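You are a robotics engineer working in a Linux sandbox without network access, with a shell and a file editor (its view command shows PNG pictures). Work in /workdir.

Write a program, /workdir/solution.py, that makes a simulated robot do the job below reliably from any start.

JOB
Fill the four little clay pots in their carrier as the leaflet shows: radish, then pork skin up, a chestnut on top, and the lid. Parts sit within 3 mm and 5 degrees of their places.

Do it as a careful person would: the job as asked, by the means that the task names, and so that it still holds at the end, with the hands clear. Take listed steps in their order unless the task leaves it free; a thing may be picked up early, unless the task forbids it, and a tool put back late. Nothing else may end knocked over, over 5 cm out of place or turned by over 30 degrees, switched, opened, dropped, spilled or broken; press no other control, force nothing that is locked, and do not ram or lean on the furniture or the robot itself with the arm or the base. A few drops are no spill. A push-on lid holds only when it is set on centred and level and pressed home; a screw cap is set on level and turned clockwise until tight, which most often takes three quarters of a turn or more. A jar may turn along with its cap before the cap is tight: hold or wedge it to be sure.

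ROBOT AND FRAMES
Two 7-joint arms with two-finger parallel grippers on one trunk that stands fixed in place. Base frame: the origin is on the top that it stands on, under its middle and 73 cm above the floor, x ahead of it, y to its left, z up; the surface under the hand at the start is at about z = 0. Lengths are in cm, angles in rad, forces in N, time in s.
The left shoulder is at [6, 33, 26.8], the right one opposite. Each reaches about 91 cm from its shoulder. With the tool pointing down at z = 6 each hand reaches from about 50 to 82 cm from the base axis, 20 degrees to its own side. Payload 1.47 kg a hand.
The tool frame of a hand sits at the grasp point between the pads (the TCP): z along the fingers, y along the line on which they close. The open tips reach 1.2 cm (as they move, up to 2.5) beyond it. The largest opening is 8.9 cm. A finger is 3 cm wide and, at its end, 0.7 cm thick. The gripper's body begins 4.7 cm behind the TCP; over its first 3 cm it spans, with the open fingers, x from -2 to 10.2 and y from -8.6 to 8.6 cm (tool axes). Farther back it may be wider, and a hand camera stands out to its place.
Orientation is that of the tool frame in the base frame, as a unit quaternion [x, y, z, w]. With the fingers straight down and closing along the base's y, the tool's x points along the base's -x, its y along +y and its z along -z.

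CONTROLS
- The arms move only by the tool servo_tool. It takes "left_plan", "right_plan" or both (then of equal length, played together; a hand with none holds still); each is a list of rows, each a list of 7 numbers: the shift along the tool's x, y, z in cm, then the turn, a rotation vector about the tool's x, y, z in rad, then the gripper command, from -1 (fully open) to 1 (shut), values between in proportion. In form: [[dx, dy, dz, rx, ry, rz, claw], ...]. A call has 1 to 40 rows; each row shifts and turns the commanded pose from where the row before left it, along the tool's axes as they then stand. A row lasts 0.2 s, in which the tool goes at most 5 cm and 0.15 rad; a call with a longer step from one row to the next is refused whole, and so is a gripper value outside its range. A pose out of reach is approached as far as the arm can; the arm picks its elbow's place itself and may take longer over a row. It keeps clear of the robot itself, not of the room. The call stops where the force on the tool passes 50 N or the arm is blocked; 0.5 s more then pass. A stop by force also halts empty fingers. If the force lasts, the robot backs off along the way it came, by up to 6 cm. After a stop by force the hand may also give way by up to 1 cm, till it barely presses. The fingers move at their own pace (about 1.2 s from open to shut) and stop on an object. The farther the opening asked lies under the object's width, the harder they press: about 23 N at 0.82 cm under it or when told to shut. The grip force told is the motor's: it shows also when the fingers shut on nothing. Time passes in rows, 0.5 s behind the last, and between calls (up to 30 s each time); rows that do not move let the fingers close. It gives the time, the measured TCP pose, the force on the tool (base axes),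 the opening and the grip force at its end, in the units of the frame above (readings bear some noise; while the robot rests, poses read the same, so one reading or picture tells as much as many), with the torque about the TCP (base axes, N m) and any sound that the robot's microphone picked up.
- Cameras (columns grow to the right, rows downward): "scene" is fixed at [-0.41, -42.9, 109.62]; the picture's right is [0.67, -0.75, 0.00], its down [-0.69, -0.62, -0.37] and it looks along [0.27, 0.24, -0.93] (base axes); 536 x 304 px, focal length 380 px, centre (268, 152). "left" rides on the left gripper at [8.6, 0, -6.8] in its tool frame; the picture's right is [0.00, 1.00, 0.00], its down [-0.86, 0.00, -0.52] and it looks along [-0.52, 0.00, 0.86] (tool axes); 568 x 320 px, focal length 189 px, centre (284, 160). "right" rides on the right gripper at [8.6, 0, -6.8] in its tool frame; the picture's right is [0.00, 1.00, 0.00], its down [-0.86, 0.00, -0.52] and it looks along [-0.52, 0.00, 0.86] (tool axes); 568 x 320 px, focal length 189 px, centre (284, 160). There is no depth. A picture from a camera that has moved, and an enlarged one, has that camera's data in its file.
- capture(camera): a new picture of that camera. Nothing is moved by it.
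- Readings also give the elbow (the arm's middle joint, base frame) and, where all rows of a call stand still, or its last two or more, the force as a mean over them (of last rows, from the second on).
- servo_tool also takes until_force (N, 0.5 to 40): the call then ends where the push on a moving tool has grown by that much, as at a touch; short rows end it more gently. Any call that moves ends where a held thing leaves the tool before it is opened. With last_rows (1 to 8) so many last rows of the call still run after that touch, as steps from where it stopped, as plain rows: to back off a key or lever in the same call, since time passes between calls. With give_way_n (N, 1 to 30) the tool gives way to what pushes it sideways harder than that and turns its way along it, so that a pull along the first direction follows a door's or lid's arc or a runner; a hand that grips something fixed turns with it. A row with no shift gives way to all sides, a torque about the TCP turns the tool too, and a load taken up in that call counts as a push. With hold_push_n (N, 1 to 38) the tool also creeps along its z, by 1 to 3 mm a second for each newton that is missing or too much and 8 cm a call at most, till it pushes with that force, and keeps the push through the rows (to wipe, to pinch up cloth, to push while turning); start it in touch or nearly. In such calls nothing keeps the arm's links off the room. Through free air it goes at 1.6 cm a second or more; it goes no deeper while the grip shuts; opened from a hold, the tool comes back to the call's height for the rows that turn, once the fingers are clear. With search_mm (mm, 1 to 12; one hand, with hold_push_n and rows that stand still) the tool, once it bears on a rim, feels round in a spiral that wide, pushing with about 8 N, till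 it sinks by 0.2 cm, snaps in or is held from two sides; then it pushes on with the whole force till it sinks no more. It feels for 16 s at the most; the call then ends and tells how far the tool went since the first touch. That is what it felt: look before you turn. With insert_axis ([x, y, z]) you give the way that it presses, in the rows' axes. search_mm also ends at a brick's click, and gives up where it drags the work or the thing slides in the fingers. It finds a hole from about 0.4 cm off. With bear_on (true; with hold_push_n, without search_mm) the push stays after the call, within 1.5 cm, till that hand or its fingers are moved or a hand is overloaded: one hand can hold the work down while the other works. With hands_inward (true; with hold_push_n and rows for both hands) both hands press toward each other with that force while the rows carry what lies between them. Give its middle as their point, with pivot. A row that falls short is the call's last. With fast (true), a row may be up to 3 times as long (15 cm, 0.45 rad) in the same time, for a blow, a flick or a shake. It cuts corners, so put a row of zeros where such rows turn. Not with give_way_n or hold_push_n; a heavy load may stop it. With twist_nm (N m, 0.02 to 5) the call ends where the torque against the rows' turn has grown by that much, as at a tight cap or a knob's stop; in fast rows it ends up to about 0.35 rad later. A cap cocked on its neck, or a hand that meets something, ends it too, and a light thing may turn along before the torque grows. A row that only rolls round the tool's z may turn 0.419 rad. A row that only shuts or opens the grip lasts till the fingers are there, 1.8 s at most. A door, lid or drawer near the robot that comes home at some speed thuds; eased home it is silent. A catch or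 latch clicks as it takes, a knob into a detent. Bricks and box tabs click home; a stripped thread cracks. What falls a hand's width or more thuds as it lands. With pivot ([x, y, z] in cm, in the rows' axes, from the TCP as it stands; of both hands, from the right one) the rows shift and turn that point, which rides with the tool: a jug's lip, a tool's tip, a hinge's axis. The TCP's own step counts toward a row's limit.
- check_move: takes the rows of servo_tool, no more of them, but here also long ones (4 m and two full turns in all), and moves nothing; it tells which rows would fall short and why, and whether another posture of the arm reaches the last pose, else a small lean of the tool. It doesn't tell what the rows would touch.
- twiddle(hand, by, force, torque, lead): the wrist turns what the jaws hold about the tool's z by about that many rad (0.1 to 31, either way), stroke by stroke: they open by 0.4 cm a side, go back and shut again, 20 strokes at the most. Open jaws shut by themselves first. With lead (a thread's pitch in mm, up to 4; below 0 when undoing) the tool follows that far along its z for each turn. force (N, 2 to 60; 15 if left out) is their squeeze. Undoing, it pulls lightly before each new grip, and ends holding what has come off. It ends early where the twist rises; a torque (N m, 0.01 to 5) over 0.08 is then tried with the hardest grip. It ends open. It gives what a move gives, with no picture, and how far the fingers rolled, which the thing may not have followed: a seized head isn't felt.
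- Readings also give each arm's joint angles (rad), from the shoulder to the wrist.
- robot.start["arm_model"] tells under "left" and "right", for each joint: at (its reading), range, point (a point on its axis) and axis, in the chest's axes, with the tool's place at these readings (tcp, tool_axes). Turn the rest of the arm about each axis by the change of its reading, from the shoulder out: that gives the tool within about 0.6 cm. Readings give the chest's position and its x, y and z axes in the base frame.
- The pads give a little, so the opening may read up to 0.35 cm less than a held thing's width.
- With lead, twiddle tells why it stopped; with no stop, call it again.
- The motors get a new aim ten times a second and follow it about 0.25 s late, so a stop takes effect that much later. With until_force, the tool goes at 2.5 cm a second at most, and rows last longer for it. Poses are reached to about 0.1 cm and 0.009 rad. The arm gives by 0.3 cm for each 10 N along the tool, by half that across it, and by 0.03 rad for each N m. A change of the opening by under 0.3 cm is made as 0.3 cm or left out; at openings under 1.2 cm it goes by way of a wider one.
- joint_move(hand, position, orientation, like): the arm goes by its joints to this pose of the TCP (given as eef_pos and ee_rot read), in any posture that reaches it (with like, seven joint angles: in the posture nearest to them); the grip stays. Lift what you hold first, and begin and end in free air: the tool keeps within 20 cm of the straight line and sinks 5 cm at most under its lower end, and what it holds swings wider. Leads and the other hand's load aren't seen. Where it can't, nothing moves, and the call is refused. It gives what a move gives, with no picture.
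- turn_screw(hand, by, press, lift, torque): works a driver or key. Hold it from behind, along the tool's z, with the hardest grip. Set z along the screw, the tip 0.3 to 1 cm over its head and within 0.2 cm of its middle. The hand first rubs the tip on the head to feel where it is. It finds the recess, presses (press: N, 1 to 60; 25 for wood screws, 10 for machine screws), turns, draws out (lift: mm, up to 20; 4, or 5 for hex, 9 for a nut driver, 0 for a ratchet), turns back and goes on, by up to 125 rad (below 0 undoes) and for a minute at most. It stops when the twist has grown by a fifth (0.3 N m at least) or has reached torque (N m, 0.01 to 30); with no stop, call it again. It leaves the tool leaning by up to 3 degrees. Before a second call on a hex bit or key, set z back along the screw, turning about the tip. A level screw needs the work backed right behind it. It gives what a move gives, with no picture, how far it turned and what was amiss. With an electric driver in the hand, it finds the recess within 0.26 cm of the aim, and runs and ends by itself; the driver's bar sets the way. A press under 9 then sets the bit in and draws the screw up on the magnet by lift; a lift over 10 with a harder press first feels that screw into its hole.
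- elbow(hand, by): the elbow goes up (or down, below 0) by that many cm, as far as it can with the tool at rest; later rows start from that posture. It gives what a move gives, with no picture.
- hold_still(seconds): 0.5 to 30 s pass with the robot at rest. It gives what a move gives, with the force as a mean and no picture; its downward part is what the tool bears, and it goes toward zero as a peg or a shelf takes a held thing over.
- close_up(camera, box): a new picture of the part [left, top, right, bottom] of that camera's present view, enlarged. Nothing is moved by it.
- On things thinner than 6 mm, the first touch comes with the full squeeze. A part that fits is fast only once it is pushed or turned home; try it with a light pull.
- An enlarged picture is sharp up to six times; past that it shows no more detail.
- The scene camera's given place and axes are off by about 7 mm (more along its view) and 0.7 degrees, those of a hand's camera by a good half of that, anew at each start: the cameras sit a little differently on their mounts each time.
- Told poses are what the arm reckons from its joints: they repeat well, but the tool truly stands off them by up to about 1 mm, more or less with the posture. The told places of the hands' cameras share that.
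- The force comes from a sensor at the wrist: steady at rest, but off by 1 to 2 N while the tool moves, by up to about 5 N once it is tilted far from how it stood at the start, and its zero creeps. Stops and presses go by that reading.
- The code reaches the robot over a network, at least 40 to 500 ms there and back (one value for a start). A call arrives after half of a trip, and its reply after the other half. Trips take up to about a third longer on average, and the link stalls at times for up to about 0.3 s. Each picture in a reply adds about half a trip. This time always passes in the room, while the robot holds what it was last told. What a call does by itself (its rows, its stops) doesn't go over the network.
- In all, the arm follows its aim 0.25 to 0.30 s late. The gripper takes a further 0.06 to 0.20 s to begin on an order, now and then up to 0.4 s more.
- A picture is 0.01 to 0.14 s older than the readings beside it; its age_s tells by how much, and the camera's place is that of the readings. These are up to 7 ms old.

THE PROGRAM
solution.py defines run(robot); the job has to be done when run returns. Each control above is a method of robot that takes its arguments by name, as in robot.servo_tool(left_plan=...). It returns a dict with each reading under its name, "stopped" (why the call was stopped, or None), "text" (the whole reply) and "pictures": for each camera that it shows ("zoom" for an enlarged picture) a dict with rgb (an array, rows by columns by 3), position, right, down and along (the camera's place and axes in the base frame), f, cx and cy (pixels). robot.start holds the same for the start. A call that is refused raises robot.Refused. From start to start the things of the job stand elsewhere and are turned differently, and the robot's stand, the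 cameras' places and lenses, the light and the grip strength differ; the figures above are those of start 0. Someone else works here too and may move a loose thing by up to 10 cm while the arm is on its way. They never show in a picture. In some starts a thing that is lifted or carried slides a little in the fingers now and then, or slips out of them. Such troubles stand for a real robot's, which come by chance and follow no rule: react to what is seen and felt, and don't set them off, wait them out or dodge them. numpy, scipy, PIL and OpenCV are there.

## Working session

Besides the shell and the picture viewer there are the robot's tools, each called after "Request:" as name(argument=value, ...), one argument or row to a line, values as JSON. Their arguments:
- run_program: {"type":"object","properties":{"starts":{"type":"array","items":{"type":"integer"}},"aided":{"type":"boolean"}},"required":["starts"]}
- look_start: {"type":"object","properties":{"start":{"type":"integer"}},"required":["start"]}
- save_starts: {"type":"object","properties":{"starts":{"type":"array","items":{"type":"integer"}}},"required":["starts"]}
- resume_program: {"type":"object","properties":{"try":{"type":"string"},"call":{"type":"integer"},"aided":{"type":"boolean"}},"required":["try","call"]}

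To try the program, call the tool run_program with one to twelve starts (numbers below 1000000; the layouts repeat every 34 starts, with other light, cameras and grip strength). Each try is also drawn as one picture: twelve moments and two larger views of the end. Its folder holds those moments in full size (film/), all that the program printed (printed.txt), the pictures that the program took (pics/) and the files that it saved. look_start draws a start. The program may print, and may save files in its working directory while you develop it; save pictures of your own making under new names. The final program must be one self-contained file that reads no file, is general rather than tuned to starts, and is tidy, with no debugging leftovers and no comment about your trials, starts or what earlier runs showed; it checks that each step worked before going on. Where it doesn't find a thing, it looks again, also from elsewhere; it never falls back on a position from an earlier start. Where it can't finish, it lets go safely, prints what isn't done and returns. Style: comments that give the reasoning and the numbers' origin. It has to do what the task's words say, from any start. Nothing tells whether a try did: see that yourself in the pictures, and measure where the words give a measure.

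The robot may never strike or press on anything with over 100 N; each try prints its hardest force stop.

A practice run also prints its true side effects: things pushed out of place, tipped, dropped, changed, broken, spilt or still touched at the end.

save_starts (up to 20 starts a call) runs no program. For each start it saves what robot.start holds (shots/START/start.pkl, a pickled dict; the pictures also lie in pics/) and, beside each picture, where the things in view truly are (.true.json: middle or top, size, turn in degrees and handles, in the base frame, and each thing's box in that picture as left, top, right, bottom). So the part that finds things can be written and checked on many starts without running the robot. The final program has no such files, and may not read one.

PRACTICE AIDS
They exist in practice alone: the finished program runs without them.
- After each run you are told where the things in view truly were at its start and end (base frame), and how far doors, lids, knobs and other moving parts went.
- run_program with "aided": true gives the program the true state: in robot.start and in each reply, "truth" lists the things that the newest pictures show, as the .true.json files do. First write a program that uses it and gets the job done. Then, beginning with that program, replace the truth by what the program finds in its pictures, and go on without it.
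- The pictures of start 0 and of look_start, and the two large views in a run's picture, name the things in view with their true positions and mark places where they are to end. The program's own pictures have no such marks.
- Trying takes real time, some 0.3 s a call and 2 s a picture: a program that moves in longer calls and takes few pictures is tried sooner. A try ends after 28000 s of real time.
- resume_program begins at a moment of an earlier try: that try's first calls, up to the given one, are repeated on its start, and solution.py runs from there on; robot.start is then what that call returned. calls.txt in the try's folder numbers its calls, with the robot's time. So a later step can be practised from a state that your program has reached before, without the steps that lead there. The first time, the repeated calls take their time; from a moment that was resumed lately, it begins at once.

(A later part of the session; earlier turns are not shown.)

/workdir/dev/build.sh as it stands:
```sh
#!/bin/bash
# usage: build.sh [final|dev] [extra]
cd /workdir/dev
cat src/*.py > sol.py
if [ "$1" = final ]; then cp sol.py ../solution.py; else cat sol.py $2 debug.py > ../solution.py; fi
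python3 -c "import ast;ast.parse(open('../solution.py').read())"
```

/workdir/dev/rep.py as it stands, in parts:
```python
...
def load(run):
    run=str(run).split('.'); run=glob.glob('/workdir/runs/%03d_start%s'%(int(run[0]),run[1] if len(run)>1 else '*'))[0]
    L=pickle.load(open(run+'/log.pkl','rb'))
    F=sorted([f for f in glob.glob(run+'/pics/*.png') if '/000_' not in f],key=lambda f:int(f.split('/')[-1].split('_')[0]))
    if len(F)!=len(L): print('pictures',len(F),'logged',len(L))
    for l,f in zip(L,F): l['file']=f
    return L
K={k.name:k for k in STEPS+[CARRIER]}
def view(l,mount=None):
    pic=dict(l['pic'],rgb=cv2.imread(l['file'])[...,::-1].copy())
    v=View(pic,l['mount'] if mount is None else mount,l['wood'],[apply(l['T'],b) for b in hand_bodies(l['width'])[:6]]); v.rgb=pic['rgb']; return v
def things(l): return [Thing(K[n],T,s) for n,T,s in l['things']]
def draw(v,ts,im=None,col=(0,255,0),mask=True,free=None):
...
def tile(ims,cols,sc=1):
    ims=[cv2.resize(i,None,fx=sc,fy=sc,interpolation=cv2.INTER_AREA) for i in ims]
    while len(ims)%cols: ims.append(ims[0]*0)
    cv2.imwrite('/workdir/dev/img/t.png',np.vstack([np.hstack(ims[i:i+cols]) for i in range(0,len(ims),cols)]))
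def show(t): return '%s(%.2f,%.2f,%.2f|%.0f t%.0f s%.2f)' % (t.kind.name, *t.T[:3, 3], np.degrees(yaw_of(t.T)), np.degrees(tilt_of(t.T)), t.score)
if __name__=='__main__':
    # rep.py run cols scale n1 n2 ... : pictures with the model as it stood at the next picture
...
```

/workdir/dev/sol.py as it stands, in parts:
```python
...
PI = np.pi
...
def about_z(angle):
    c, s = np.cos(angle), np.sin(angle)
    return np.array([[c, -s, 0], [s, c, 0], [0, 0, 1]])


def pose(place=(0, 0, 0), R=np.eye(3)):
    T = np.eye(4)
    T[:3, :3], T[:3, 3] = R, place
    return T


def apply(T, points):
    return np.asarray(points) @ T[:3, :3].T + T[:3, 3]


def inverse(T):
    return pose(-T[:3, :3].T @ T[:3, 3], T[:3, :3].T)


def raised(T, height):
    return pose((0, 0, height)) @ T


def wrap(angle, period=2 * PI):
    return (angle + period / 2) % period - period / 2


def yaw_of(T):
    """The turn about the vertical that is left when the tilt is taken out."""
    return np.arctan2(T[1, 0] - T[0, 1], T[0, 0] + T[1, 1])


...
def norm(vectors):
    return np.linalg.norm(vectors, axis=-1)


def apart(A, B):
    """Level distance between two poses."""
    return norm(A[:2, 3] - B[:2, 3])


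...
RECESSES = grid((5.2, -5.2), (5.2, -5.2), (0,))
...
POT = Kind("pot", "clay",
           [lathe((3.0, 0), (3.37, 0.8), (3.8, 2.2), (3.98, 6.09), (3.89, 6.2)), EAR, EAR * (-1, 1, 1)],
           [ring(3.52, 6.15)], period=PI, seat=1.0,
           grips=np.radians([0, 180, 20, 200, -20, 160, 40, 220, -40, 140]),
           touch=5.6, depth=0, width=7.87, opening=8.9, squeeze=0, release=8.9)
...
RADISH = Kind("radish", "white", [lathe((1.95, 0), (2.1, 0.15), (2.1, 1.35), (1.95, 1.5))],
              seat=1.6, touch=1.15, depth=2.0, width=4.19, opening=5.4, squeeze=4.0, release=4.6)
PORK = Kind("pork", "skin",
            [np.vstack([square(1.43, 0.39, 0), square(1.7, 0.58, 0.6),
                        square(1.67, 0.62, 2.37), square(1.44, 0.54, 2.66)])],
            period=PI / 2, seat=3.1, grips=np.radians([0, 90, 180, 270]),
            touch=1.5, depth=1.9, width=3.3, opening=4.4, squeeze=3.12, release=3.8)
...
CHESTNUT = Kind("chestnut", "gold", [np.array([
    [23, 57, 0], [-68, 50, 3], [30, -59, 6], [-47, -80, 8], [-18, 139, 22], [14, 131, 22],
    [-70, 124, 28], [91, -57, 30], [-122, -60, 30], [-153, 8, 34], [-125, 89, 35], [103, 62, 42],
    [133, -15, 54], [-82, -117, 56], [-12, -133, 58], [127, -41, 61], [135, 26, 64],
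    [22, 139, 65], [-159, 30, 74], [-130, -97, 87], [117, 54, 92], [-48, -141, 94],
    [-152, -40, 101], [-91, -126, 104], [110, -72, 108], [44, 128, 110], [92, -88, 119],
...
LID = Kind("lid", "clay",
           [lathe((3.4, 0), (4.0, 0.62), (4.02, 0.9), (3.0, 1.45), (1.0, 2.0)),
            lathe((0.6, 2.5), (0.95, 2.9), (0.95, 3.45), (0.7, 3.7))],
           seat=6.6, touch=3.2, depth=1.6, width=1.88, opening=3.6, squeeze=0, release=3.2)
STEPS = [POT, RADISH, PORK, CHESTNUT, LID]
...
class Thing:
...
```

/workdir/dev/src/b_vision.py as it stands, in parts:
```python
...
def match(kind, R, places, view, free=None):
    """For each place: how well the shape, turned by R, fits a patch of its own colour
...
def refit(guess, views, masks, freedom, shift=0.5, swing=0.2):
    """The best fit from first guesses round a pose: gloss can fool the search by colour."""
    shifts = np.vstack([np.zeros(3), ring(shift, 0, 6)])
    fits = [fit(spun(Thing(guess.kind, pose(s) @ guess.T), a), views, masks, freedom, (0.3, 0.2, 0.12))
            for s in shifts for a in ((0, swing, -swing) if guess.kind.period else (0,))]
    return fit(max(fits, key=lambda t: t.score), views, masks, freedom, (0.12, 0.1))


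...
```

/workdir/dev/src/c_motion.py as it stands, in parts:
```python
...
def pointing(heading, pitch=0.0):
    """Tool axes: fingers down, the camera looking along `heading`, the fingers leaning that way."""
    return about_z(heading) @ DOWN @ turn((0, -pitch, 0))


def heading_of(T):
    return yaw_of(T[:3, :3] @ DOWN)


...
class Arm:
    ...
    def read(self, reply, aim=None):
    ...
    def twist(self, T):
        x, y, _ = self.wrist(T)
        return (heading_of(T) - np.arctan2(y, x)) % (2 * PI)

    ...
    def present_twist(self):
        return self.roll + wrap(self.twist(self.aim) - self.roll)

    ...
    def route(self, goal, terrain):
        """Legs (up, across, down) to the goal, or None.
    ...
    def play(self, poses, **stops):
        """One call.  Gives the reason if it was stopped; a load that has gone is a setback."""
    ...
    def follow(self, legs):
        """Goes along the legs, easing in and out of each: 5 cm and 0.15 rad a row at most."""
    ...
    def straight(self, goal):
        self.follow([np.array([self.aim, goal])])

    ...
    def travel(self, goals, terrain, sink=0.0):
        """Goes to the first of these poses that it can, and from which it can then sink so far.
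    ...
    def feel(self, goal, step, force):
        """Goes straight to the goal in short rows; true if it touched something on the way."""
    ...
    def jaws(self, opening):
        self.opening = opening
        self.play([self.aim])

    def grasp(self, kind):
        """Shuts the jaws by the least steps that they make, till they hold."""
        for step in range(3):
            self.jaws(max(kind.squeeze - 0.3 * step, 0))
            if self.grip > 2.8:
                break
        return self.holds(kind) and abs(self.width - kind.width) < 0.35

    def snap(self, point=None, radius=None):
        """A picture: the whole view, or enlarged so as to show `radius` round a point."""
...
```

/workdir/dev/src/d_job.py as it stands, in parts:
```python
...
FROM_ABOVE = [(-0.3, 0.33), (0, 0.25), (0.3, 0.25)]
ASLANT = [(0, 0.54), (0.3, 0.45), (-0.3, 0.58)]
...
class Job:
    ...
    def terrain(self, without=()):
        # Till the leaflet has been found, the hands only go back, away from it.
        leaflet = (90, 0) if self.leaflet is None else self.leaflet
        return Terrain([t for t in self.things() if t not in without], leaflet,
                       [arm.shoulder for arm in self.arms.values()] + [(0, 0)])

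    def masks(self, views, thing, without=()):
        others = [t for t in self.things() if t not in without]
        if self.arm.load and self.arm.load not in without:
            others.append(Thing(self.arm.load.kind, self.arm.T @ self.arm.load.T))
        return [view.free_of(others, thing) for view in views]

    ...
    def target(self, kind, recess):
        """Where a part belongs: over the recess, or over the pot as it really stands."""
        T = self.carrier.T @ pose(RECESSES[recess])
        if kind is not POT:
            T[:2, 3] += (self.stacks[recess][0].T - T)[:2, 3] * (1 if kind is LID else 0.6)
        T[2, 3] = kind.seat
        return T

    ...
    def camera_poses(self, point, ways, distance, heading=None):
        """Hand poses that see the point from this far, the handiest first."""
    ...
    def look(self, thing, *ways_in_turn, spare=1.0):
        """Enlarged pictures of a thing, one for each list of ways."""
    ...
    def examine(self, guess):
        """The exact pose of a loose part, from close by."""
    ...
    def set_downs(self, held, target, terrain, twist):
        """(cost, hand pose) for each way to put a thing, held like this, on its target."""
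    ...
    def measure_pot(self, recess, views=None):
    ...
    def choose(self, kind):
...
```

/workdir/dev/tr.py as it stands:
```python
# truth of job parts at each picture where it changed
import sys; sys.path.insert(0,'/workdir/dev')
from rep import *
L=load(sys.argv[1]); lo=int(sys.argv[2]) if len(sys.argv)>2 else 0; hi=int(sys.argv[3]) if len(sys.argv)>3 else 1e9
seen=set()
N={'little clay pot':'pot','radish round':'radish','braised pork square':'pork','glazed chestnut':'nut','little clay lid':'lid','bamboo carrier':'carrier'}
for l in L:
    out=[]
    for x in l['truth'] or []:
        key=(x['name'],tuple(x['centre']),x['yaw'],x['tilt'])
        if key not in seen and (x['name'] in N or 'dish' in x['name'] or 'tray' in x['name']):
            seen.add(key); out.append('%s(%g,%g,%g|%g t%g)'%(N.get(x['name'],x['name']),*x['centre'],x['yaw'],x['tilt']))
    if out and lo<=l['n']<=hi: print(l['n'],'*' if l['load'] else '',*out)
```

View /workdir/dev/img/t.png

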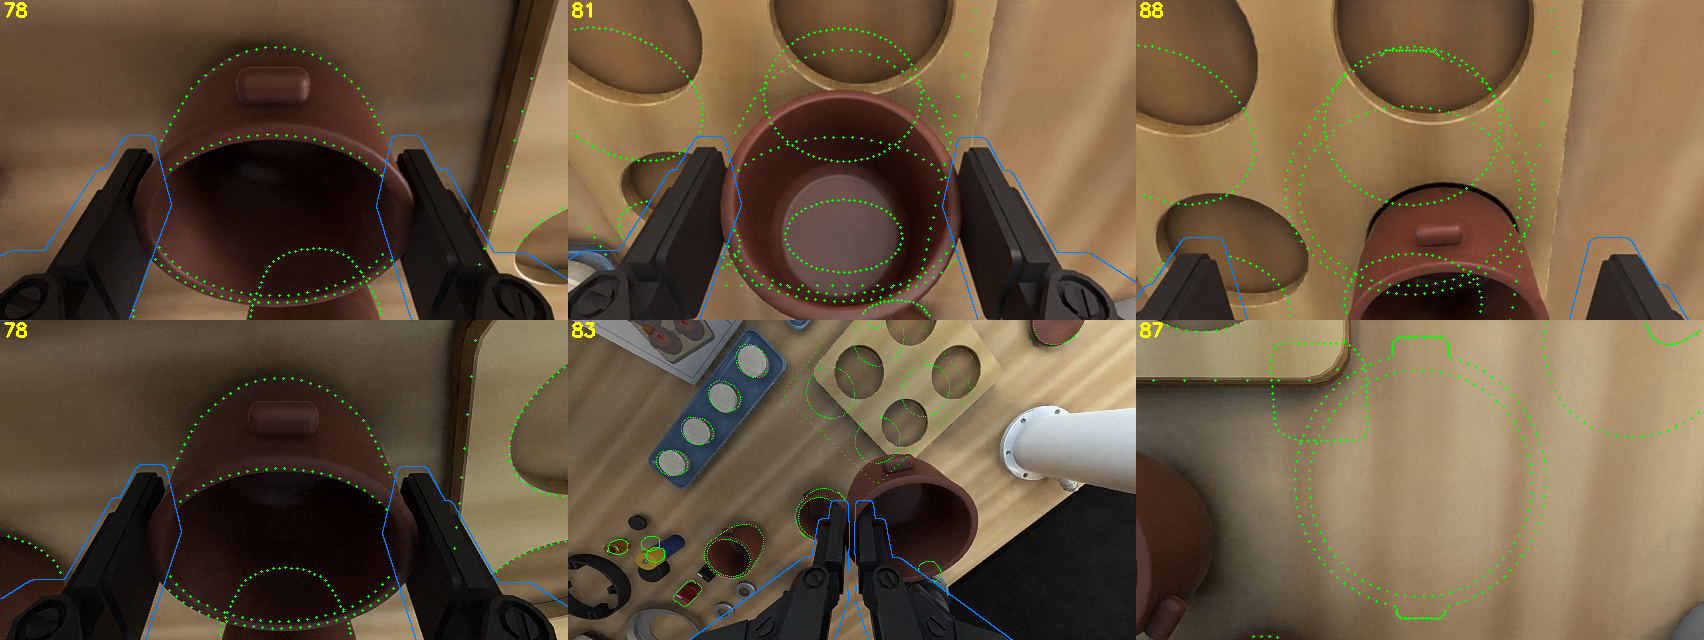

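```bash
cd /workdir && cat >> dev/rep.py <<'E'

class Fake:
    class Refused(Exception): pass
    def __init__(s,start): s.start=pickle.load(open('/workdir/shots/%d/start.pkl'%(start%34),'rb')); s.n=0; s.time=0
def job_at(run,n,L=None):
    L=L or load(run); l=min(L,key=lambda l:abs(l['n']-n)); job=Job(Fake(int(str(run).split('.')[1])))
    ts=things(l); job.carrier=ts.pop(0); job.stacks=[[ts.pop(0) for _ in range(c)] for c in l['stacks']]; job.loose=ts; job.leaflet=l['leaflet']
    arm=job.arm=job.arms[l['side']]; arm.T=arm.aim=l['T']; arm.width=l['width']; arm.roll=arm.twist(arm.T); arm.mount,arm.wood=l['mount'],l['wood']
    if l['load']: arm.load=Thing(K[l['load'][0]],l['load'][1])
    return job,l
E
python3 - <<'E'
import re
s=open('/workdir/dev/rep.py').read()
i=s.index("if __name__"); j=s.index("\nclass Fake")
open('/workdir/dev/rep.py','w').write(s[:i]+s[j+1:]+s[i:j])
E
cat > dev/t3.py <<'E'
import sys; sys.path.insert(0,'dev')
from rep import *
for r in ('22.6','22.8'):
    job,l=job_at(r,78); arm=job.arm
    th=min(job.loose,key=lambda t:apart(t.T,arm.T)); job.loose.remove(th); arm.load=Thing(POT,inverse(arm.T)@th.T)
    rec=max(range(4),key=lambda i:apart(job.target(POT,i),th.T)); tg=job.target(POT,rec)
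    ways=job.set_downs(arm.load,tg,job.terrain(),arm.present_twist())
    legs=arm.route(raised(ways[0][1],1.65),job.terrain())
    calls=[]; arm.run=lambda p:calls.append(p); arm.follow(legs)
    print(r,[len(c) for c in calls],show(job.carrier))
    for T in calls[0]: print(np.round((T@arm.load.T)[:3,3],1),round(np.degrees(heading_of(T))),end=' | ')
    print()
E
python3 dev/t3.py
```

```text
22.6 [21] carrier(32.26,-20.06,0.00|-90 t0 s0.00)
[36.  -0.1  0.8] 172 | [36.  -0.1  1.6] 172 | [36.  -0.1  1.6] 172 | [35.9 -0.3  1.6] 171 | [35.7 -1.   1.6] 169 | [35.3 -2.   1.6] 165 | [34.8 -3.4  1.6] 160 | [34.2 -5.   1.6] 155 | [33.6 -6.7  2.6] 149 | [32.9 -8.7  2.6] 142 | [ 32.1 -10.9   2.6] 135 | [ 31.3 -13.1   2.6] 128 | [ 30.6 -15.4   2.6] 120 | [ 29.8 -17.6   2.6] 114 | [ 29.1 -19.6   2.6] 107 | [ 28.4 -21.4   2.6] 102 | [ 27.9 -23.    2.6] 97 | [ 27.4 -24.2   2.6] 93 | [ 27.2 -25.    2.6] 91 | [ 27.1 -25.3   2.7] 90 | [ 27.1 -25.3   2.7] 90 | 
22.8 [20] carrier(31.76,-18.78,0.00|-89 t0 s0.00)
[37.1 -0.9  0.8] 169 | [37.1 -0.9  1.6] 169 | [37.1 -0.9  1.6] 169 | [37.  -1.1  1.6] 168 | [36.7 -1.8  1.6] 166 | [36.2 -2.9  1.6] 162 | [35.6 -4.2  1.9] 157 | [34.9 -5.8  2.6] 152 | [34.  -7.7  2.6] 145 | [33.1 -9.8  2.6] 138 | [ 32.1 -11.9   2.6] 130 | [ 31.1 -14.1   2.6] 123 | [ 30.2 -16.3   2.6] 116 | [ 29.3 -18.3   2.6] 109 | [ 28.4 -20.2   2.6] 103 | [ 27.7 -21.8   2.6] 98 | [ 27.2 -23.    2.6] 95 | [ 26.8 -23.8   2.6] 92 | [ 26.7 -24.1   2.6] 91 | [ 26.7 -24.1   2.6] 91 | 
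```

```bash
cd /workdir && for s in 4 5 7 8 9 10 14; do echo "--- $s"; grep -B4 -A5 "SLID" runs/022_start$s/log.txt | grep -E "held|touch|placed|gripped|slip" | cut -c1-140; done
```

```text
--- 4
gripped pork 3.27 6.3 at [ 48.   -17.09   3.84]
held pork shift [-0.25  0.    0.29] turn [-0.   2.5 -0. ] score 0.69
held pork shift [ 0.2   0.   -0.23] turn [-0.  -1.2  0. ] score 0.63
touch True [ 0.01 -0.01  0.2 ]
placed pork(25.88,-15.15,3.10|-89 t0 s0.88) off [-0.1  -0.03  0.  ] yaw 0.1
--- 5
gripped pot 7.89 27.4 at [ 4.14 17.64  5.62]
held pot shift [ 0.02 -0.04 -0.07] turn [-0.2 -0.1 -0.4] score 0.82
held pot shift [ 0.08  0.   -0.2 ] turn [ 0.1 -3.2 -2.8] score 0.54
touch True [-0.27  0.2   2.02]
--- 7
gripped chestnut 2.83 9.5 at [ 37.16 -33.48   3.27]
held chestnut shift [ 0.03 -0.01 -0.04] turn [0.  0.4 0.2] score 0.49
held chestnut shift [-0.   -0.01 -0.16] turn [-0.   2.3  0.5] score 0.43
touch False [ 0.03 -0.05  0.12]
placed chestnut(33.18,15.94,5.70|-94 t0 s0.94) off [0.1  0.11 0.  ] yaw -1.3
--- 8
gripped chestnut 2.84 8.0 at [ 35.56 -62.8    3.22]
held chestnut shift [ 0.13 -0.01  0.  ] turn [0.  3.3 0.4] score 0.65
held chestnut shift [ 0.22 -0.01 -0.26] turn [-0.   1.4  0.3] score 0.51
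touch True [0.01 0.04 0.21]
placed chestnut(35.93,-18.71,5.70|-91 t0 s0.96) off [0.05 0.24 0.  ] yaw -0.8
--- 9
gripped pork 3.32 4.4 at [49.36 -9.6   3.88]
held pork shift [-0.26  0.    0.27] turn [-0. -1.  0.] score 0.68
held pork shift [ 0.18 -0.   -0.18] turn [-0.  -0.5 -0. ] score 0.64
touch False [0.02 0.01 0.13]
placed pork(26.75,-16.68,3.10|-88 t0 s0.86) off [-0.18  0.03  0.  ] yaw 1.2
--- 10
gripped lid 1.87 28.0 at [ 35.44 -47.6    4.87]
held lid shift [-0.07  0.   -0.03] turn [-0.  -0.3 -0. ] score 0.83
held lid shift [ 0.04 -0.02 -0.03] turn [ 0.1 -2.4  0. ] score 0.73
touch True [ 0.04 -0.07  0.17]
placed lid(24.26,-13.96,6.56|-87 t1 s0.79) off [ 0.12  0.04 -0.04] yaw -0.0
--- 14
gripped pork 3.33 4.3 at [ 48.78 -27.77   3.93]
held pork shift [-0.28 -0.    0.24] turn [-0.  -0.7  0. ] score 0.69
held pork shift [ 0.21 -0.   -0.2 ] turn [-0.  -1.9  0. ] score 0.73
touch True [0.01 0.04 0.19]
placed pork(26.03,-25.02,3.10|-89 t0 s0.82) off [-0.25  0.01  0.  ] yaw 0.7
gripped chestnut 2.6 4.1 at [ 19.57 -64.56   3.29]
held chestnut shift [-0.02  0.01  0.06] turn [-0.  -1.   0.1] score 0.65
held chestnut shift [0.09 0.   0.25] turn [-0.   2.   0.4] score 0.76
touch False [ 0.01 -0.01  0.14]
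placed chestnut(36.38,-25.20,5.70|-85 t0 s0.94) off [ 0.08 -0.07  0.  ] yaw 4.2
```

```bash
cd /workdir && cat > dev/stat.py <<'E'
# final truth of each part against its place, over all pictures of a run
import sys,glob; sys.path.insert(0,'/workdir/dev')
from rep import *
N={'little clay pot':POT,'radish round':RADISH,'braised pork square':PORK,'glazed chestnut':CHESTNUT,'little clay lid':LID}
def final(run):
    L=load(run); last={}; car=None
    for l in L:
        for x in l['truth'] or []:
            if x['name']=='bamboo carrier': car=x
        for x in l['truth'] or []:
            k=N.get(x['name'])
            if k and car:
                C=pose((*car['centre'][:2],0),about_z(np.radians(car['yaw']))); p=apply(inverse(C),x['centre'])
                d=norm(RECESSES[:,:2]-p[:2]); r=d.argmin()
                if d[r]<1.5 and abs(p[2]-k.seat-k.height/2)<0.9: last[k.name,r]=(d[r],np.degrees(wrap(np.radians(x['yaw']-car['yaw']),k.period or 1e-9)),x['tilt'])
    return last
if __name__=='__main__':
  for f in sorted(glob.glob('/workdir/runs/%03d_start*'%int(sys.argv[1])),key=lambda f:int(f.split('start')[1])):
    s=f.split('start')[1]; F=final(sys.argv[1]+'.'+s); out=[]
    for k in STEPS:
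        v=np.array([F[k.name,r] for r in range(4) if (k.name,r) in F])
        out.append('%s %d %.2f %.0f t%.0f'%(k.name[:4],len(v),*abs(v).max(0)) if len(v) else k.name[:4]+' 0')
    print(s,' | '.join(out))
E
mv dev/stat.py dev/st.py; python3 dev/st.py 22
```

```text
3 pot 4 0.18 1 t0 | radi 3 0.20 0 t0 | pork 3 0.18 0 t0 | ches 3 0.17 1 t6 | lid 3 0.15 0 t0
4 pot 3 0.13 1 t0 | radi 3 0.21 0 t0 | pork 3 0.11 1 t0 | ches 3 0.14 2 t6 | lid 3 0.13 0 t0
5 pot 3 1.06 18 t16 | radi 0 | pork 0 | ches 0 | lid 0
6 pot 3 0.18 2 t0 | radi 0 | pork 0 | ches 0 | lid 0
7 pot 3 0.09 3 t0 | radi 3 0.37 0 t0 | pork 3 0.19 1 t0 | ches 3 0.13 2 t6 | lid 3 0.19 0 t0
8 pot 3 0.20 0 t0 | radi 3 0.14 0 t0 | pork 3 0.14 1 t0 | ches 3 0.22 2 t6 | lid 3 0.22 0 t0
9 pot 4 0.20 0 t0 | radi 3 0.30 0 t0 | pork 3 0.32 1 t0 | ches 3 0.28 3 t6 | lid 3 0.20 0 t0
10 pot 4 0.12 0 t0 | radi 4 0.20 0 t0 | pork 3 0.20 0 t0 | ches 3 0.25 2 t6 | lid 3 0.14 0 t0
11 pot 3 0.19 1 t0 | radi 3 0.17 0 t0 | pork 3 0.17 1 t0 | ches 3 0.17 2 t6 | lid 3 0.25 0 t0
12 pot 3 0.19 0 t0 | radi 3 0.19 0 t0 | pork 3 0.19 1 t0 | ches 3 0.23 2 t6 | lid 3 0.19 0 t0
13 pot 3 0.10 0 t0 | radi 3 0.22 0 t0 | pork 3 0.10 0 t0 | ches 2 0.20 3 t6 | lid 0
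14 pot 3 0.14 0 t0 | radi 3 0.22 0 t0 | pork 3 0.21 0 t0 | ches 2 0.21 2 t6 | lid 0
```

```bash
cd /workdir && cat > dev/slides.py <<'E'
import sys,glob; sys.path.insert(0,'/workdir/dev')
from rep import *
N={'pot':'little clay pot','radish':'radish round','pork':'braised pork square','chestnut':'glazed chestnut','lid':'little clay lid'}
for f in sorted(glob.glob('/workdir/runs/%03d_start*'%int(sys.argv[1])),key=lambda f:int(f.split('start')[1])):
    s=f.split('start')[1]; L=load(sys.argv[1]+'.'+s); out=[]; cnt=0; home={}
    for i,l in enumerate(L):
        if l['load']:
            k=K[l['load'][0]]; T=l['T']@l['load'][1]; c=apply(T,(0,0,k.height/2))
            xs=[x for x in l['truth'] if x['name']==N[k.name] and norm(np.array(x['centre'])-c)<3]
            if not xs: continue
            x=xs[0]; d=(np.array(x['centre'])-c)@l['T'][:3,:3]; cnt+=1
            if k is CHESTNUT: d=d-(np.array([-0.12,0,-0.1])@T[:3,:3].T)@l['T'][:3,:3]
            if norm(d)>0.2 or x['tilt']>(9 if k is CHESTNUT else 1): out.append('%d %s %s t%d'%(l['n'],k.name,np.round(d,2),x['tilt']))
    print(s,cnt,out)
    # things that jumped
    first=pickle.load(open('/workdir/shots/%d/start.pkl'%(int(s)%34),'rb'))
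E
python3 dev/slides.py 22; for s in 5 9 11; do echo "--- $s"; grep -B2 -A3 "seemed" runs/022_start$s/log.txt | cut -c1-150;  done; python3 dev/tr.py 22.9 0 135 | grep -o "^[0-9]* \|pot([^)]*)" | tr '\n' ' '; echo; python3 dev/tr.py 22.11 0 165 | grep -o "^[0-9]* \|pot([^)]*)" | tr '\n' ' '
```

```text
3 15 ['432 chestnut [-0.06  0.2  -0.01] t8']
4 15 []
5 3 ['141 pot [-0.08  0.07 -0.09] t15']
6 3 ['81 pot [-2.67 -0.18 -0.26] t70']
7 15 ['143 pot [0.2  0.04 0.34] t0', '330 pork [0.07 0.01 0.37] t0']
8 15 ['487 chestnut [-0.02  0.31 -0.04] t6']
9 15 ['270 radish [ 0.08 -0.01  0.26] t0', '439 chestnut [-0.05  0.14  0.28] t8']
10 15 ['434 chestnut [-0.23  0.24  0.02] t9', '459 chestnut [-0.03  0.21  0.05] t6']
11 15 ['231 radish [ 0.17 -0.11 -0.05] t0']
12 15 ['443 chestnut [ 0.1  -0.19 -0.02] t7']
13 11 ['450 chestnut [-0.14 -0.08 -0.12] t10', '476 chestnut [-0.05  0.24 -0.02] t6']
14 11 ['452 chestnut [-0.09  0.21 -0.01] t8', '479 chestnut [0.12 0.1  0.19] t1']
--- 5
== pot 114 156.8
examine pot(31.50,17.11,0.00|-84 t0 s0.88) pot(31.50,17.11,0.00|-84 t0 s0.00)
SETBACK 124 the pot is not where it seemed to be
== pot 124 166.8
examine pot(4.00,17.61,0.00|-84 t0 s0.69) pot(4.20,17.57,0.02|-92 t0 s0.82)
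gripped pot 7.89 27.4 at [ 4.14 17.64  5.62]
--- 9
== pot 118 158.6
examine pot(31.50,16.00,0.00|-90 t0 s0.79) pot(31.50,16.00,0.00|-90 t0 s0.00)
SETBACK 127 the pot is not where it seemed to be
== pot 127 167.0
examine pot(27.50,7.00,0.00|-90 t0 s0.75) pot(27.60,7.03,0.07|-2 t0 s0.90)
gripped pot 7.88 27.3 at [27.62  7.03  5.61]
--- 11
   pic 154 elbow [-19.  17.  33.]
examine pot(35.00,26.38,0.00|-84 t0 s0.89) pot(35.00,26.38,0.00|-84 t0 s0.00)
SETBACK 158 the pot is not where it seemed to be
== pot 158 215.9
   pic 166 elbow [-18.  25.  42.]
examine pot(34.00,17.88,0.00|-84 t0 s0.83) pot(34.09,17.77,0.07|-40 t0 s0.87)
7  pot(17.3,6.5,3.1|-10 t0) pot(18.8,18.2,3.1|-167 t0) pot(31.1,5.9,3.1|-1 t0) 78  pot(31.1,5.8,3.1|-1 t0) 81  pot(37.2,-16.9,5.8|90 t0) 88  pot(37.2,-16.9,4.1|90 t0) 105  pot(17.4,6.5,3.1|-10 t0) 108  pot(26.7,-17,5.6|-90 t1) 115  pot(26.6,-16.8,4.1|-90 t0) 
8  pot(25.9,9.2,3.1|3 t0) pot(11.9,18.1,3.1|-130 t0) pot(37.3,8.5,3.1|4 t0) 79  pot(25.9,9.3,3.1|3 t0) 82  pot(35.4,-14.8,5.7|97 t0) 89  pot(35.4,-14.9,4.1|97 t0) 109  pot(25,-16.1,5.7|-83 t0) 116  pot(25.1,-16.1,4.1|-83 t0) 134  pot(11.8,18.1,3.1|-130 t0) 137  pot(34.3,-4.5,5.7|-84 t0) 144  pot(34.2,-4.5,4.1|-84 t0) 
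```

```bash
cd /workdir && echo 13; tail -22 runs/022_start13/log.txt | head -12 | cut -c1-160; echo 14; grep -A60 "slip at" runs/022_start14/log.txt | grep -v "^pot\|^raw\|^held" | cut -c1-170; echo 5;  sed -n 22,36p runs/022_start5/log.txt | cut -c1-160; python3 dev/tr.py 22.5 130 200 | cut -c1-250
```

```text
13
examine chestnut(36.00,-54.63,0.48|-90 t0 s0.89) chestnut(36.18,-54.48,0.49|-18 t0 s0.84)
gripped chestnut 2.64 6.2 at [ 36.19 -54.42   3.17]
held chestnut shift [ 0.04  0.   -0.02] turn [-0.   0.3  0.3] score 0.65
held chestnut shift [ 0.08  0.   -0.03] turn [-0.   0.2  0.3] score 0.72
touch False [ 0.01 -0.06  0.18]
pot pot(27.18,-15.17,1.08|-90 t0 s0.86) pot(27.14,-15.15,1.09|-90 t0 s0.95)
raw chestnut(27.25,-15.27,5.92|-90 t0 s0.93)
placed chestnut(27.26,-15.28,5.70|-90 t0 s0.93) off [0.11 0.14 0.  ] yaw 0.3
== chestnut 484 652.9
SETBACK 488 found no way to look at the chestnut
== chestnut 488 658.2
SETBACK 490 found no way to look at the chestnut
14
slip at [ 36.4 -14.8   9. ] 2.75 3.3 26 [ 36.3 -14.8  10.8] time_s: 598.2 left_eef_pos: [14.58, 58.64, 30.0] left_ee_rot: [0.966, 0.26, 0.003, 0.001] left_force
SETBACK 433 the chestnut slipped out of the fingers
== chestnut 433 598.2
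examine chestnut(25.50,-63.64,0.48|-89 t0 s0.70) chestnut(25.52,-63.64,0.48|-32 t0 s0.87)
gripped chestnut 2.6 5.3 at [ 25.48 -63.62   3.24]
touch False [0.04 0.05 0.13]
placed chestnut(36.41,-14.71,5.70|-89 t0 s0.90) off [-0.01  0.14  0.  ] yaw 0.8
== chestnut 460 636.3
examine chestnut(19.50,-64.64,0.48|-89 t0 s0.79) chestnut(19.60,-64.58,0.51|-81 t0 s0.84)
gripped chestnut 2.6 4.1 at [ 19.57 -64.56   3.29]
SLID
touch False [ 0.01 -0.01  0.14]
placed chestnut(36.38,-25.20,5.70|-85 t0 s0.94) off [ 0.08 -0.07  0.  ] yaw 4.2
== chestnut 487 676.2
   pic 494 elbow [19. -8. 36.]
   pic 497 elbow [ 24. -10.  34.]
examine chestnut(40.50,29.86,0.48|-89 t0 s0.74) chestnut(39.96,27.93,0.22|-128 t0 s0.61)
gripped chestnut 3.29 16.3 at [39.94 27.89  2.84]
SETBACK 503 the fingers did not get hold of the chestnut
== chestnut 503 699.6
SETBACK 510 the right arm did not get there (None)
== chestnut 510 709.5
SETBACK 515 the right arm did not get there (None)
== chestnut 515 716.5
SETBACK 517 the right arm did not get there (None)
== chestnut 517 720.0
   pic 523 elbow [14. -7. 38.]
   pic 526 elbow [17. -6. 33.]
examine chestnut(47.00,34.86,0.00|-89 t0 s1.00) chestnut(46.87,34.85,0.42|-52 t0 s0.64)
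SETBACK 526 found no way to take the chestnut
== chestnut 526 727.2
   pic 533 elbow [ 28. -16.  37.]
   pic 536 elbow [ 26. -12.  33.]
examine chestnut(46.87,34.85,0.42|-52 t0 s0.64) chestnut(46.76,35.08,0.57|92 t0 s0.67)
SETBACK 536 found no way to take the chestnut
done [4, 3, 4, 4] setbacks 7 time 748.0
real {'servo_tool': 598, 'check_move': 61, 'capture': 28, 'close_up': 102, 'elbow': 14} cpu 29
5
SETBACK 124 the pot is not where it seemed to be
== pot 124 166.8
examine pot(4.00,17.61,0.00|-84 t0 s0.69) pot(4.20,17.57,0.02|-92 t0 s0.82)
gripped pot 7.89 27.4 at [ 4.14 17.64  5.62]
   pic 138 elbow [31. 48. 33.]
held pot shift [ 0.02 -0.04 -0.07] turn [-0.2 -0.1 -0.4] score 0.82
held pot shift [ 0.08  0.   -0.2 ] turn [ 0.1 -3.2 -2.8] score 0.54
SLID
touch True [-0.27  0.2   2.02]
   CHECK 146 left hand would fall short: row 5, 6 (row 5: the arm would meet the other arm; short by 0.2 cm and 0.087 rad; no clear posture reaches the last pos
   CHECK 147 left hand would fall short: row 5, 6 (row 5: the arm would meet the other arm; short by 0.2 cm and 0.087 rad; no clear posture reaches the last pos
   CHECK 148 left hand would fall short: row 9 (row 9: the arm would meet the other arm; short by 0.1 cm and 0.07 rad; no clear posture reaches the last pose fr
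   CHECK 149 left hand would fall short: row 12 (row 12: the arm would meet the other arm; short by 0.1 cm and 0.07 rad; no clear posture reaches the last pose 
placed pot(18.67,-19.79,0.93|-85 t2 s0.34) off [-0.49 -0.35 -0.07] yaw -0.6
== pot 155 207.8
141 * carrier(22.4,-20.3,1|-66 t0) pot(29.3,-22.9,4.1|-66 t0) lid(21.2,-36.8,1.9|-76 t0) pot(19,-20.2,6|-85 t15) pot(19.8,-28,4.8|-75 t17)
152  pot(16.5,-18.1,4.8|-84 t16) pot(19.9,-27.1,4.1|-75 t0)
```

View /workdir/runs/022_start14/film.png

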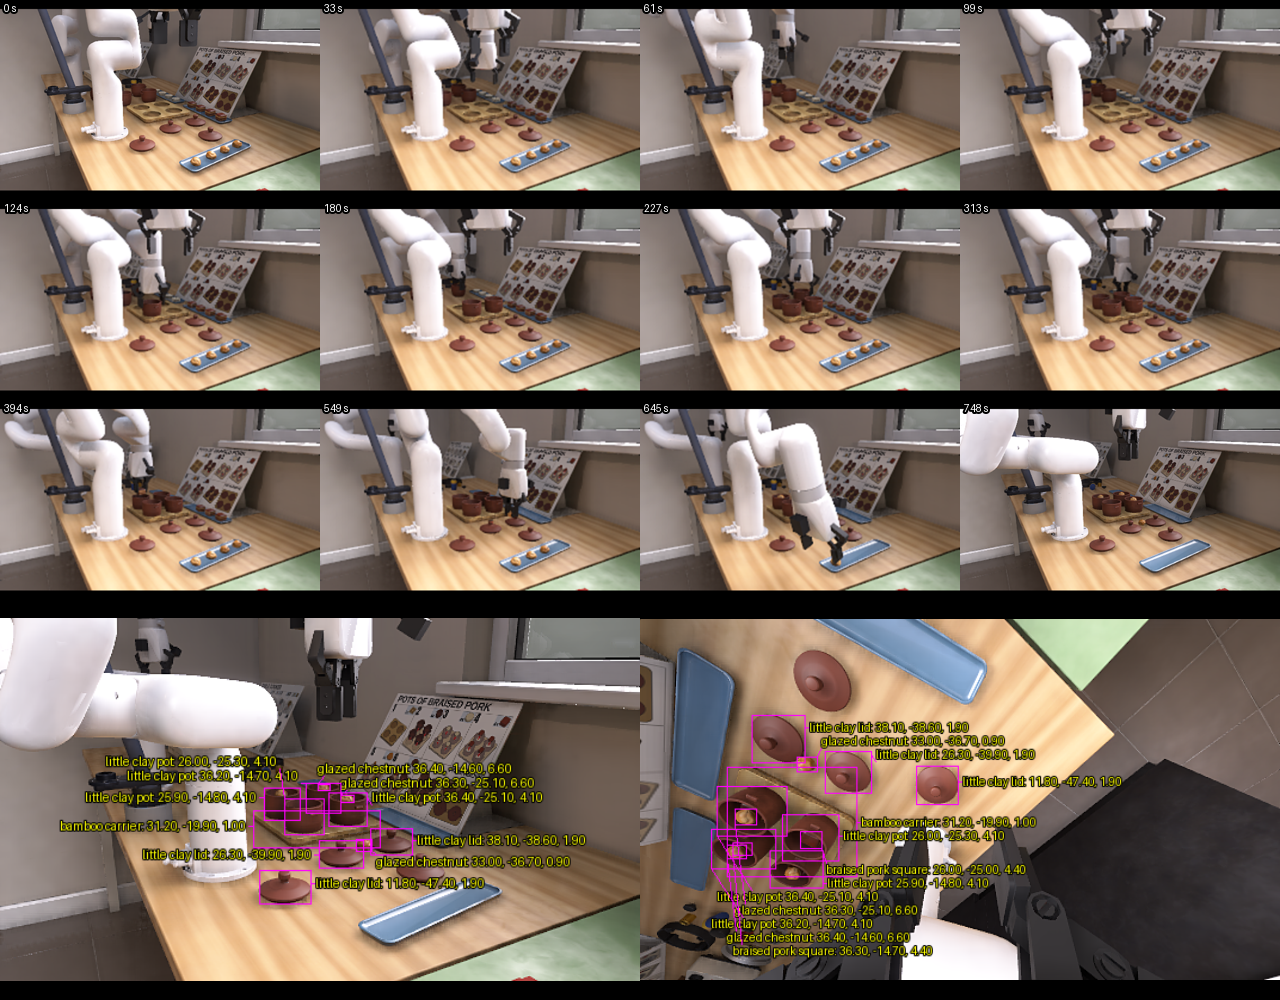

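```bash
cd /workdir && python3 - <<'E'
import re,glob,numpy as np
D={};X={};Hs={}
for f in glob.glob('runs/022_start*/log.txt'):
    for l in open(f):
        m=re.match(r'placed (\w+)\(.*t(\d+) s([\d.]+)\) off \[(.*)\] yaw (.*)',l)
        if m: o=np.array(m[4].split(),float); D.setdefault(m[1],[]).append([np.hypot(*o[:2]),o[2],abs(float(m[5])),float(m[2]),float(m[3])])
        m=re.match(r'examine (\w+)\(.*s([\d.]+)\) .*s([\d.]+)\)',l)
        if m: X.setdefault(m[1],[]).append([float(m[2]),float(m[3])])
np.set_printoptions(precision=2,suppress=True,linewidth=200)
for k,v in D.items():
    v=np.array(v); print(k,len(v),'off',np.percentile(v[:,0],[50,75,90]),np.sort(v[:,0])[-4:],'z',np.percentile(v[:,1],[5,95]),'yaw',np.sort(v[:,2])[-4:],'tilt',np.sort(v[:,3])[-3:],'score',np.sort(v[:,4])[:5])
for k,v in X.items():
    v=np.array(v); print(k,'rough',np.sort(v[:,0])[:6],'fine',np.sort(v[:,1])[:9])
E
cat > dev/t3.py <<'E'
import sys; sys.path.insert(0,'dev')
from rep import *
ims=[]
for r,ns in (('22.13',(460,488)),('22.14',(463,490))):
  L=load(r)
  for n in ns:
    i=min((i for i,l in enumerate(L) if l['point'] is None),key=lambda i:abs(L[i]['n']-n)); l=L[i]; v=view(l); ts=[t for t in things(L[min(i+1,len(L)-1)]) if t.kind is CHESTNUT]
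    im=draw(v,ts); cv2.putText(im,str(l['n']),(3,16),0,0.6,(0,255,255),2); ims+=[im,cv2.cvtColor((255*v.colours['gold']).astype(np.uint8),cv2.COLOR_GRAY2BGR)]; print(l['n'],[show(t)[8:] for t in ts if t.T[2,3]<3])
tile(ims[2:4]+ims[6:],2,1.5)
E
python3 dev/t3.py
```

```text
pot 47 off [0.1  0.15 0.19] [0.22 0.28 0.42 0.6 ] z [0.02 0.1 ] yaw [ 1.2  1.7  3.9 13. ] tilt [1. 2. 2.] score [0.28 0.34 0.79 0.8  0.8 ]
radish 40 off [0.1  0.15 0.23] [0.24 0.24 0.31 0.33] z [0. 0.] yaw [0. 0. 0. 0.] tilt [0. 0. 0.] score [0.74 0.75 0.75 0.99 0.99]
pork 40 off [0.06 0.09 0.12] [0.14 0.17 0.18 0.25] z [0. 0.] yaw [1.7 1.8 1.8 1.9] tilt [0. 0. 0.] score [0.79 0.79 0.8  0.81 0.81]
chestnut 38 off [0.12 0.15 0.2 ] [0.23 0.23 0.25 0.27] z [0. 0.] yaw [3.1 3.7 4.2 4.3] tilt [0. 0. 0.] score [0.89 0.9  0.91 0.92 0.92]
lid 32 off [0.06 0.08 0.11] [0.11 0.11 0.13 0.14] z [-0.03  0.06] yaw [0. 0. 0. 0.] tilt [1. 1. 1.] score [0.77 0.77 0.78 0.78 0.79]
pot rough [0.43 0.69 0.69 0.7  0.7  0.72] fine [0.   0.   0.   0.   0.78 0.8  0.8  0.82 0.82]
radish rough [0.68 0.71 0.73 0.75 0.77 0.79] fine [0.9  0.93 0.93 0.93 0.93 0.94 0.94 0.94 0.94]
pork rough [0.75 0.75 0.77 0.79 0.8  0.82] fine [0.76 0.78 0.8  0.8  0.8  0.81 0.81 0.81 0.82]
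chestnut rough [0.64 0.7  0.74 0.76 0.76 0.78] fine [0.61 0.64 0.67 0.8  0.84 0.84 0.85 0.85 0.86]
lid rough [0.69 0.69 0.74 0.74 0.75 0.75] fine [0.71 0.73 0.74 0.77 0.79 0.8  0.82 0.82 0.82]
461 ['(47.00,45.87,0.00|-90 t0 s0.99)', '(40.00,45.87,0.48|-90 t0 s0.98)', '(36.00,-54.63,0.48|-90 t0 s0.89)', '(30.50,-56.63,0.48|-90 t0 s0.82)']
488 ['(47.00,45.87,0.00|-90 t0 s0.99)', '(40.00,45.87,0.48|-90 t0 s0.98)', '(30.50,-56.63,0.48|-90 t0 s0.82)', '(34.00,0.37,2.00|-90 t0 s0.41)', '(37.50,0.37,2.00|-90 t0 s0.40)']
463 ['(47.00,34.86,0.00|-89 t0 s1.00)', '(39.00,30.86,0.48|-89 t0 s0.80)', '(19.50,-64.64,0.48|-89 t0 s0.79)', '(40.50,33.36,0.00|-89 t0 s0.76)', '(33.00,-37.14,0.00|-89 t0 s0.78)', '(38.00,33.86,0.00|-89 t0 s0.50)', '(37.50,-55.64,0.00|-89 t0 s0.50)']
491 ['(47.00,34.86,0.00|-89 t0 s1.00)', '(33.00,-37.14,0.00|-89 t0 s0.78)', '(40.50,33.36,0.00|-89 t0 s0.76)', '(40.50,29.86,0.48|-89 t0 s0.74)', '(38.00,33.86,0.00|-89 t0 s0.50)', '(37.50,-55.64,0.00|-89 t0 s0.50)']
```

View /workdir/dev/img/t.png

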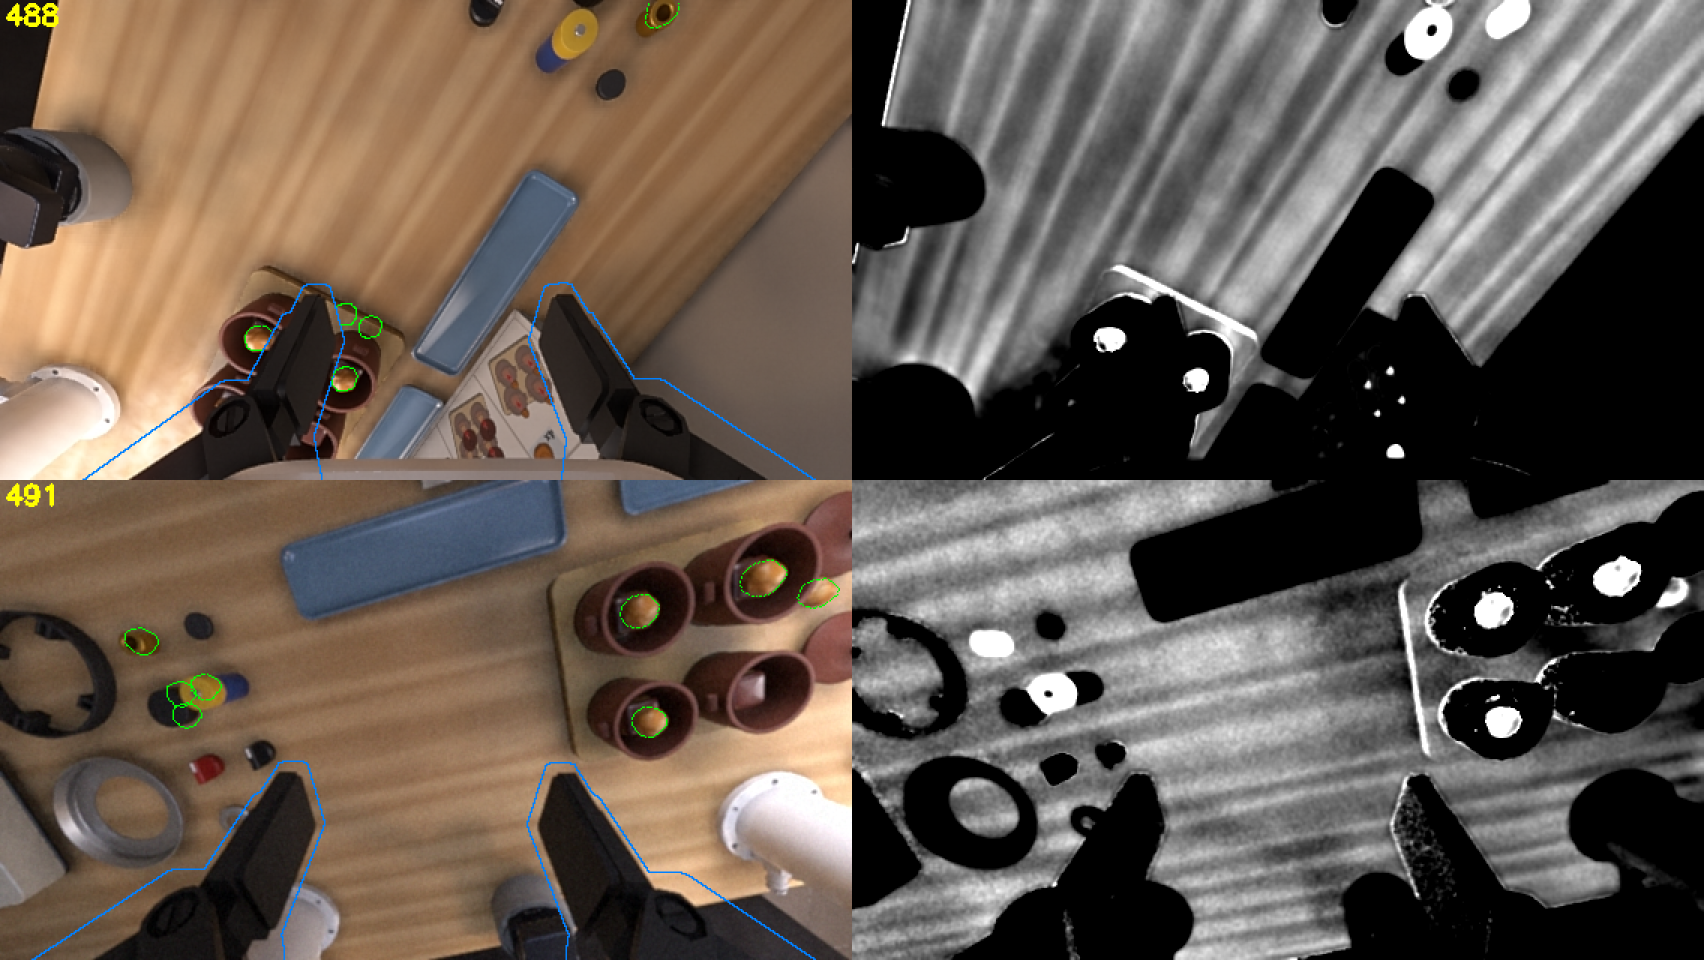

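```bash
cd /workdir && grep "^== pork" runs/022_start3/log.txt; cat > dev/exp_drag.py <<'E'
def experiment(job):
    arm = job.arm; robot = job.robot
    def see(recess):
        stack = job.stacks[recess]; guess = stack[-1]; kind = guess.kind
        views = job.look(Thing(POT, raised(stack[0].T, 2)), FROM_ABOVE, spare=0)
        job.measure_pot(recess, views)
        thing = refit(guess, views, job.masks(views, guess), (1, 1, 1.5, 0.004, 0.004, 0.3))
        eye, top = views[0].camera[:3, 3], apply(thing.T, (0, 0, kind.height))
        thing.T[:3, 3] += (top - eye) * (kind.seat - thing.T[2, 3]) / (top - eye)[2]
        print('  seen', show(thing), 'moved', np.round((thing.T - guess.T)[:2, 3], 2), 'turned %.1f' % np.degrees(wrap(yaw_of(thing.T) - yaw_of(guess.T))))
        stack[-1] = thing
    def drag(recess, d, a, mode):
        thing = job.stacks[recess][-1]; kind = thing.kind
        T = pose(apply(thing.T, (0, 0, kind.height + 2.45)), pointing(heading_of(arm.aim)))
        arm.opening = 0
        arm.travel([raised(T, 10.5 - T[2, 3] + 1)], job.terrain()); arm.jaws(0)
        arm.feel(raised(T, 0.5), 0.5, 3)
        t = arm.feel(raised(T, -0.4), 0.08, 2)
        print('drag', kind.name, d, a, mode, 'touch', t, np.round(arm.T[:3, 3] - T[:3, 3], 2), robot.last['right_force'])
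        s = arm.aim
        poses = [pose(s[:3, 3] + np.r_[d, 0] * k / 6, about_z(np.radians(a) * k / 6) @ s[:3, :3]) for k in (0, 0, 0, 1, 2, 3, 4, 5, 6, 6, 6)]
        if mode == 'hold': arm.play(poses, hold_push_n=4)
        else: arm.play([raised(p, -mode) for p in poses])
        print('   end', np.round(arm.T[:3, 3] - s[:3, 3], 2), robot.last['right_force'], robot.last['text'][-200:].replace('\n', ' ') if mode == 'hold' else '')
        arm.straight(raised(arm.aim, 11 - arm.aim[2, 3]))
        see(recess)
    r = next(i for i, s in enumerate(job.stacks) if len(s) == 2); p = next(i for i, s in enumerate(job.stacks) if len(s) == 3)
    see(r)
    drag(r, (0.4, 0), 0, 'hold'); drag(r, (-0.4, 0.3), 0, 0.05); drag(r, (0, -0.3), 0, 0.12)
    see(p)
    drag(p, (0.4, 0), 0, 'hold'); drag(p, (-0.4, 0.3), 10, 'hold'); drag(p, (0, -0.3), -10, 0.1)
    # tip a pork over twice
    guess = job.choose(PORK); thing = job.examine(guess)
    spot = job.carrier.T[:3, 3] + (8, 20, 0); middle = thing.middle; h = yaw_of(thing.T)
    job.loose = [t for t in job.loose if t is not thing and norm(t.T[:2, 3] - spot[:2]) > 15]
    h = min((h + k * PI / 2 for k in range(4)), key=lambda h: abs(wrap(h - PI / 2)))
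    for k in range(2):
        R = pointing(h, 0.75); T = pose(middle + (0, 0, 0.5) - 2.0 * R[:, 2], R)
        arm.opening = 4.6; print(arm.travel([raised(T, 6)], job.terrain()) is not None); arm.jaws(4.6)
        print('touch', arm.feel(T, 0.5, 3), arm.grasp(PORK), arm.width, arm.grip)
        arm.straight(raised(T, 10))
        R = pointing(h, 0.75 - 1.35); T = pose(spot + (0, 0, 2.6) - 2.0 * R[:, 2], R)
        print(arm.travel([raised(T, 5)], job.terrain()) is not None)
        print('touch', arm.feel(raised(T, -0.8), 0.2, 3), np.round(arm.T[:3, 3] - T[:3, 3], 2)); arm.jaws(4.6)
        arm.straight(raised(arm.aim, 6))
        g = Thing(PORK, pose(spot + (0, 0, 0.3)))
        job.look(g, FROM_ABOVE, ASLANT, spare=2)
        for hd in (heading_of(arm.aim) + 1.5, heading_of(arm.aim) - 1.5):
            if arm.travel(job.camera_poses(g.middle, ASLANT, 15, [hd]), job.terrain()) is not None: arm.snap(g.middle, 4.5)
        xs = [x for x in robot.last['truth'] if 'pork' in x['name'] and norm(np.array(x['centre']) - spot) < 6]; print(xs)
        middle = np.array(xs[0]['centre'])
    print('end')
E
N=$(grep "^== pork" runs/022_start3/log.txt | sed -n 3p | cut -d' ' -f3); echo $N; python3 dev/mkresume.py 22.3 $N dev/exp_drag.py; python3 -c "
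import re
s=open('dev/src/c_motion.py').read()
print(s[s.index('def pointing'):s.index('def heading_of')])"
```

```text
== pork 271 332.1
== pork 302 379.8
== pork 330 415.0
== pork 358 449.5
330
state of picture 333 [2, 3, 2, 3] right
def pointing(heading, pitch=0.0):
    """Tool axes: fingers down, the camera looking along `heading`, the fingers leaning that way."""
    return about_z(heading) @ DOWN @ turn((0, -pitch, 0))
```

```bash
cd /workdir && sed -i 's/pointing(h, 0.75 - 1.35)/pointing(h, 0.55)/; s/pointing(h, 0.75)/pointing(h, -0.85)/' dev/exp_drag.py && python3 dev/mkresume.py 22.3 330 dev/exp_drag.py
```

```text
state of picture 333 [2, 3, 2, 3] right
```

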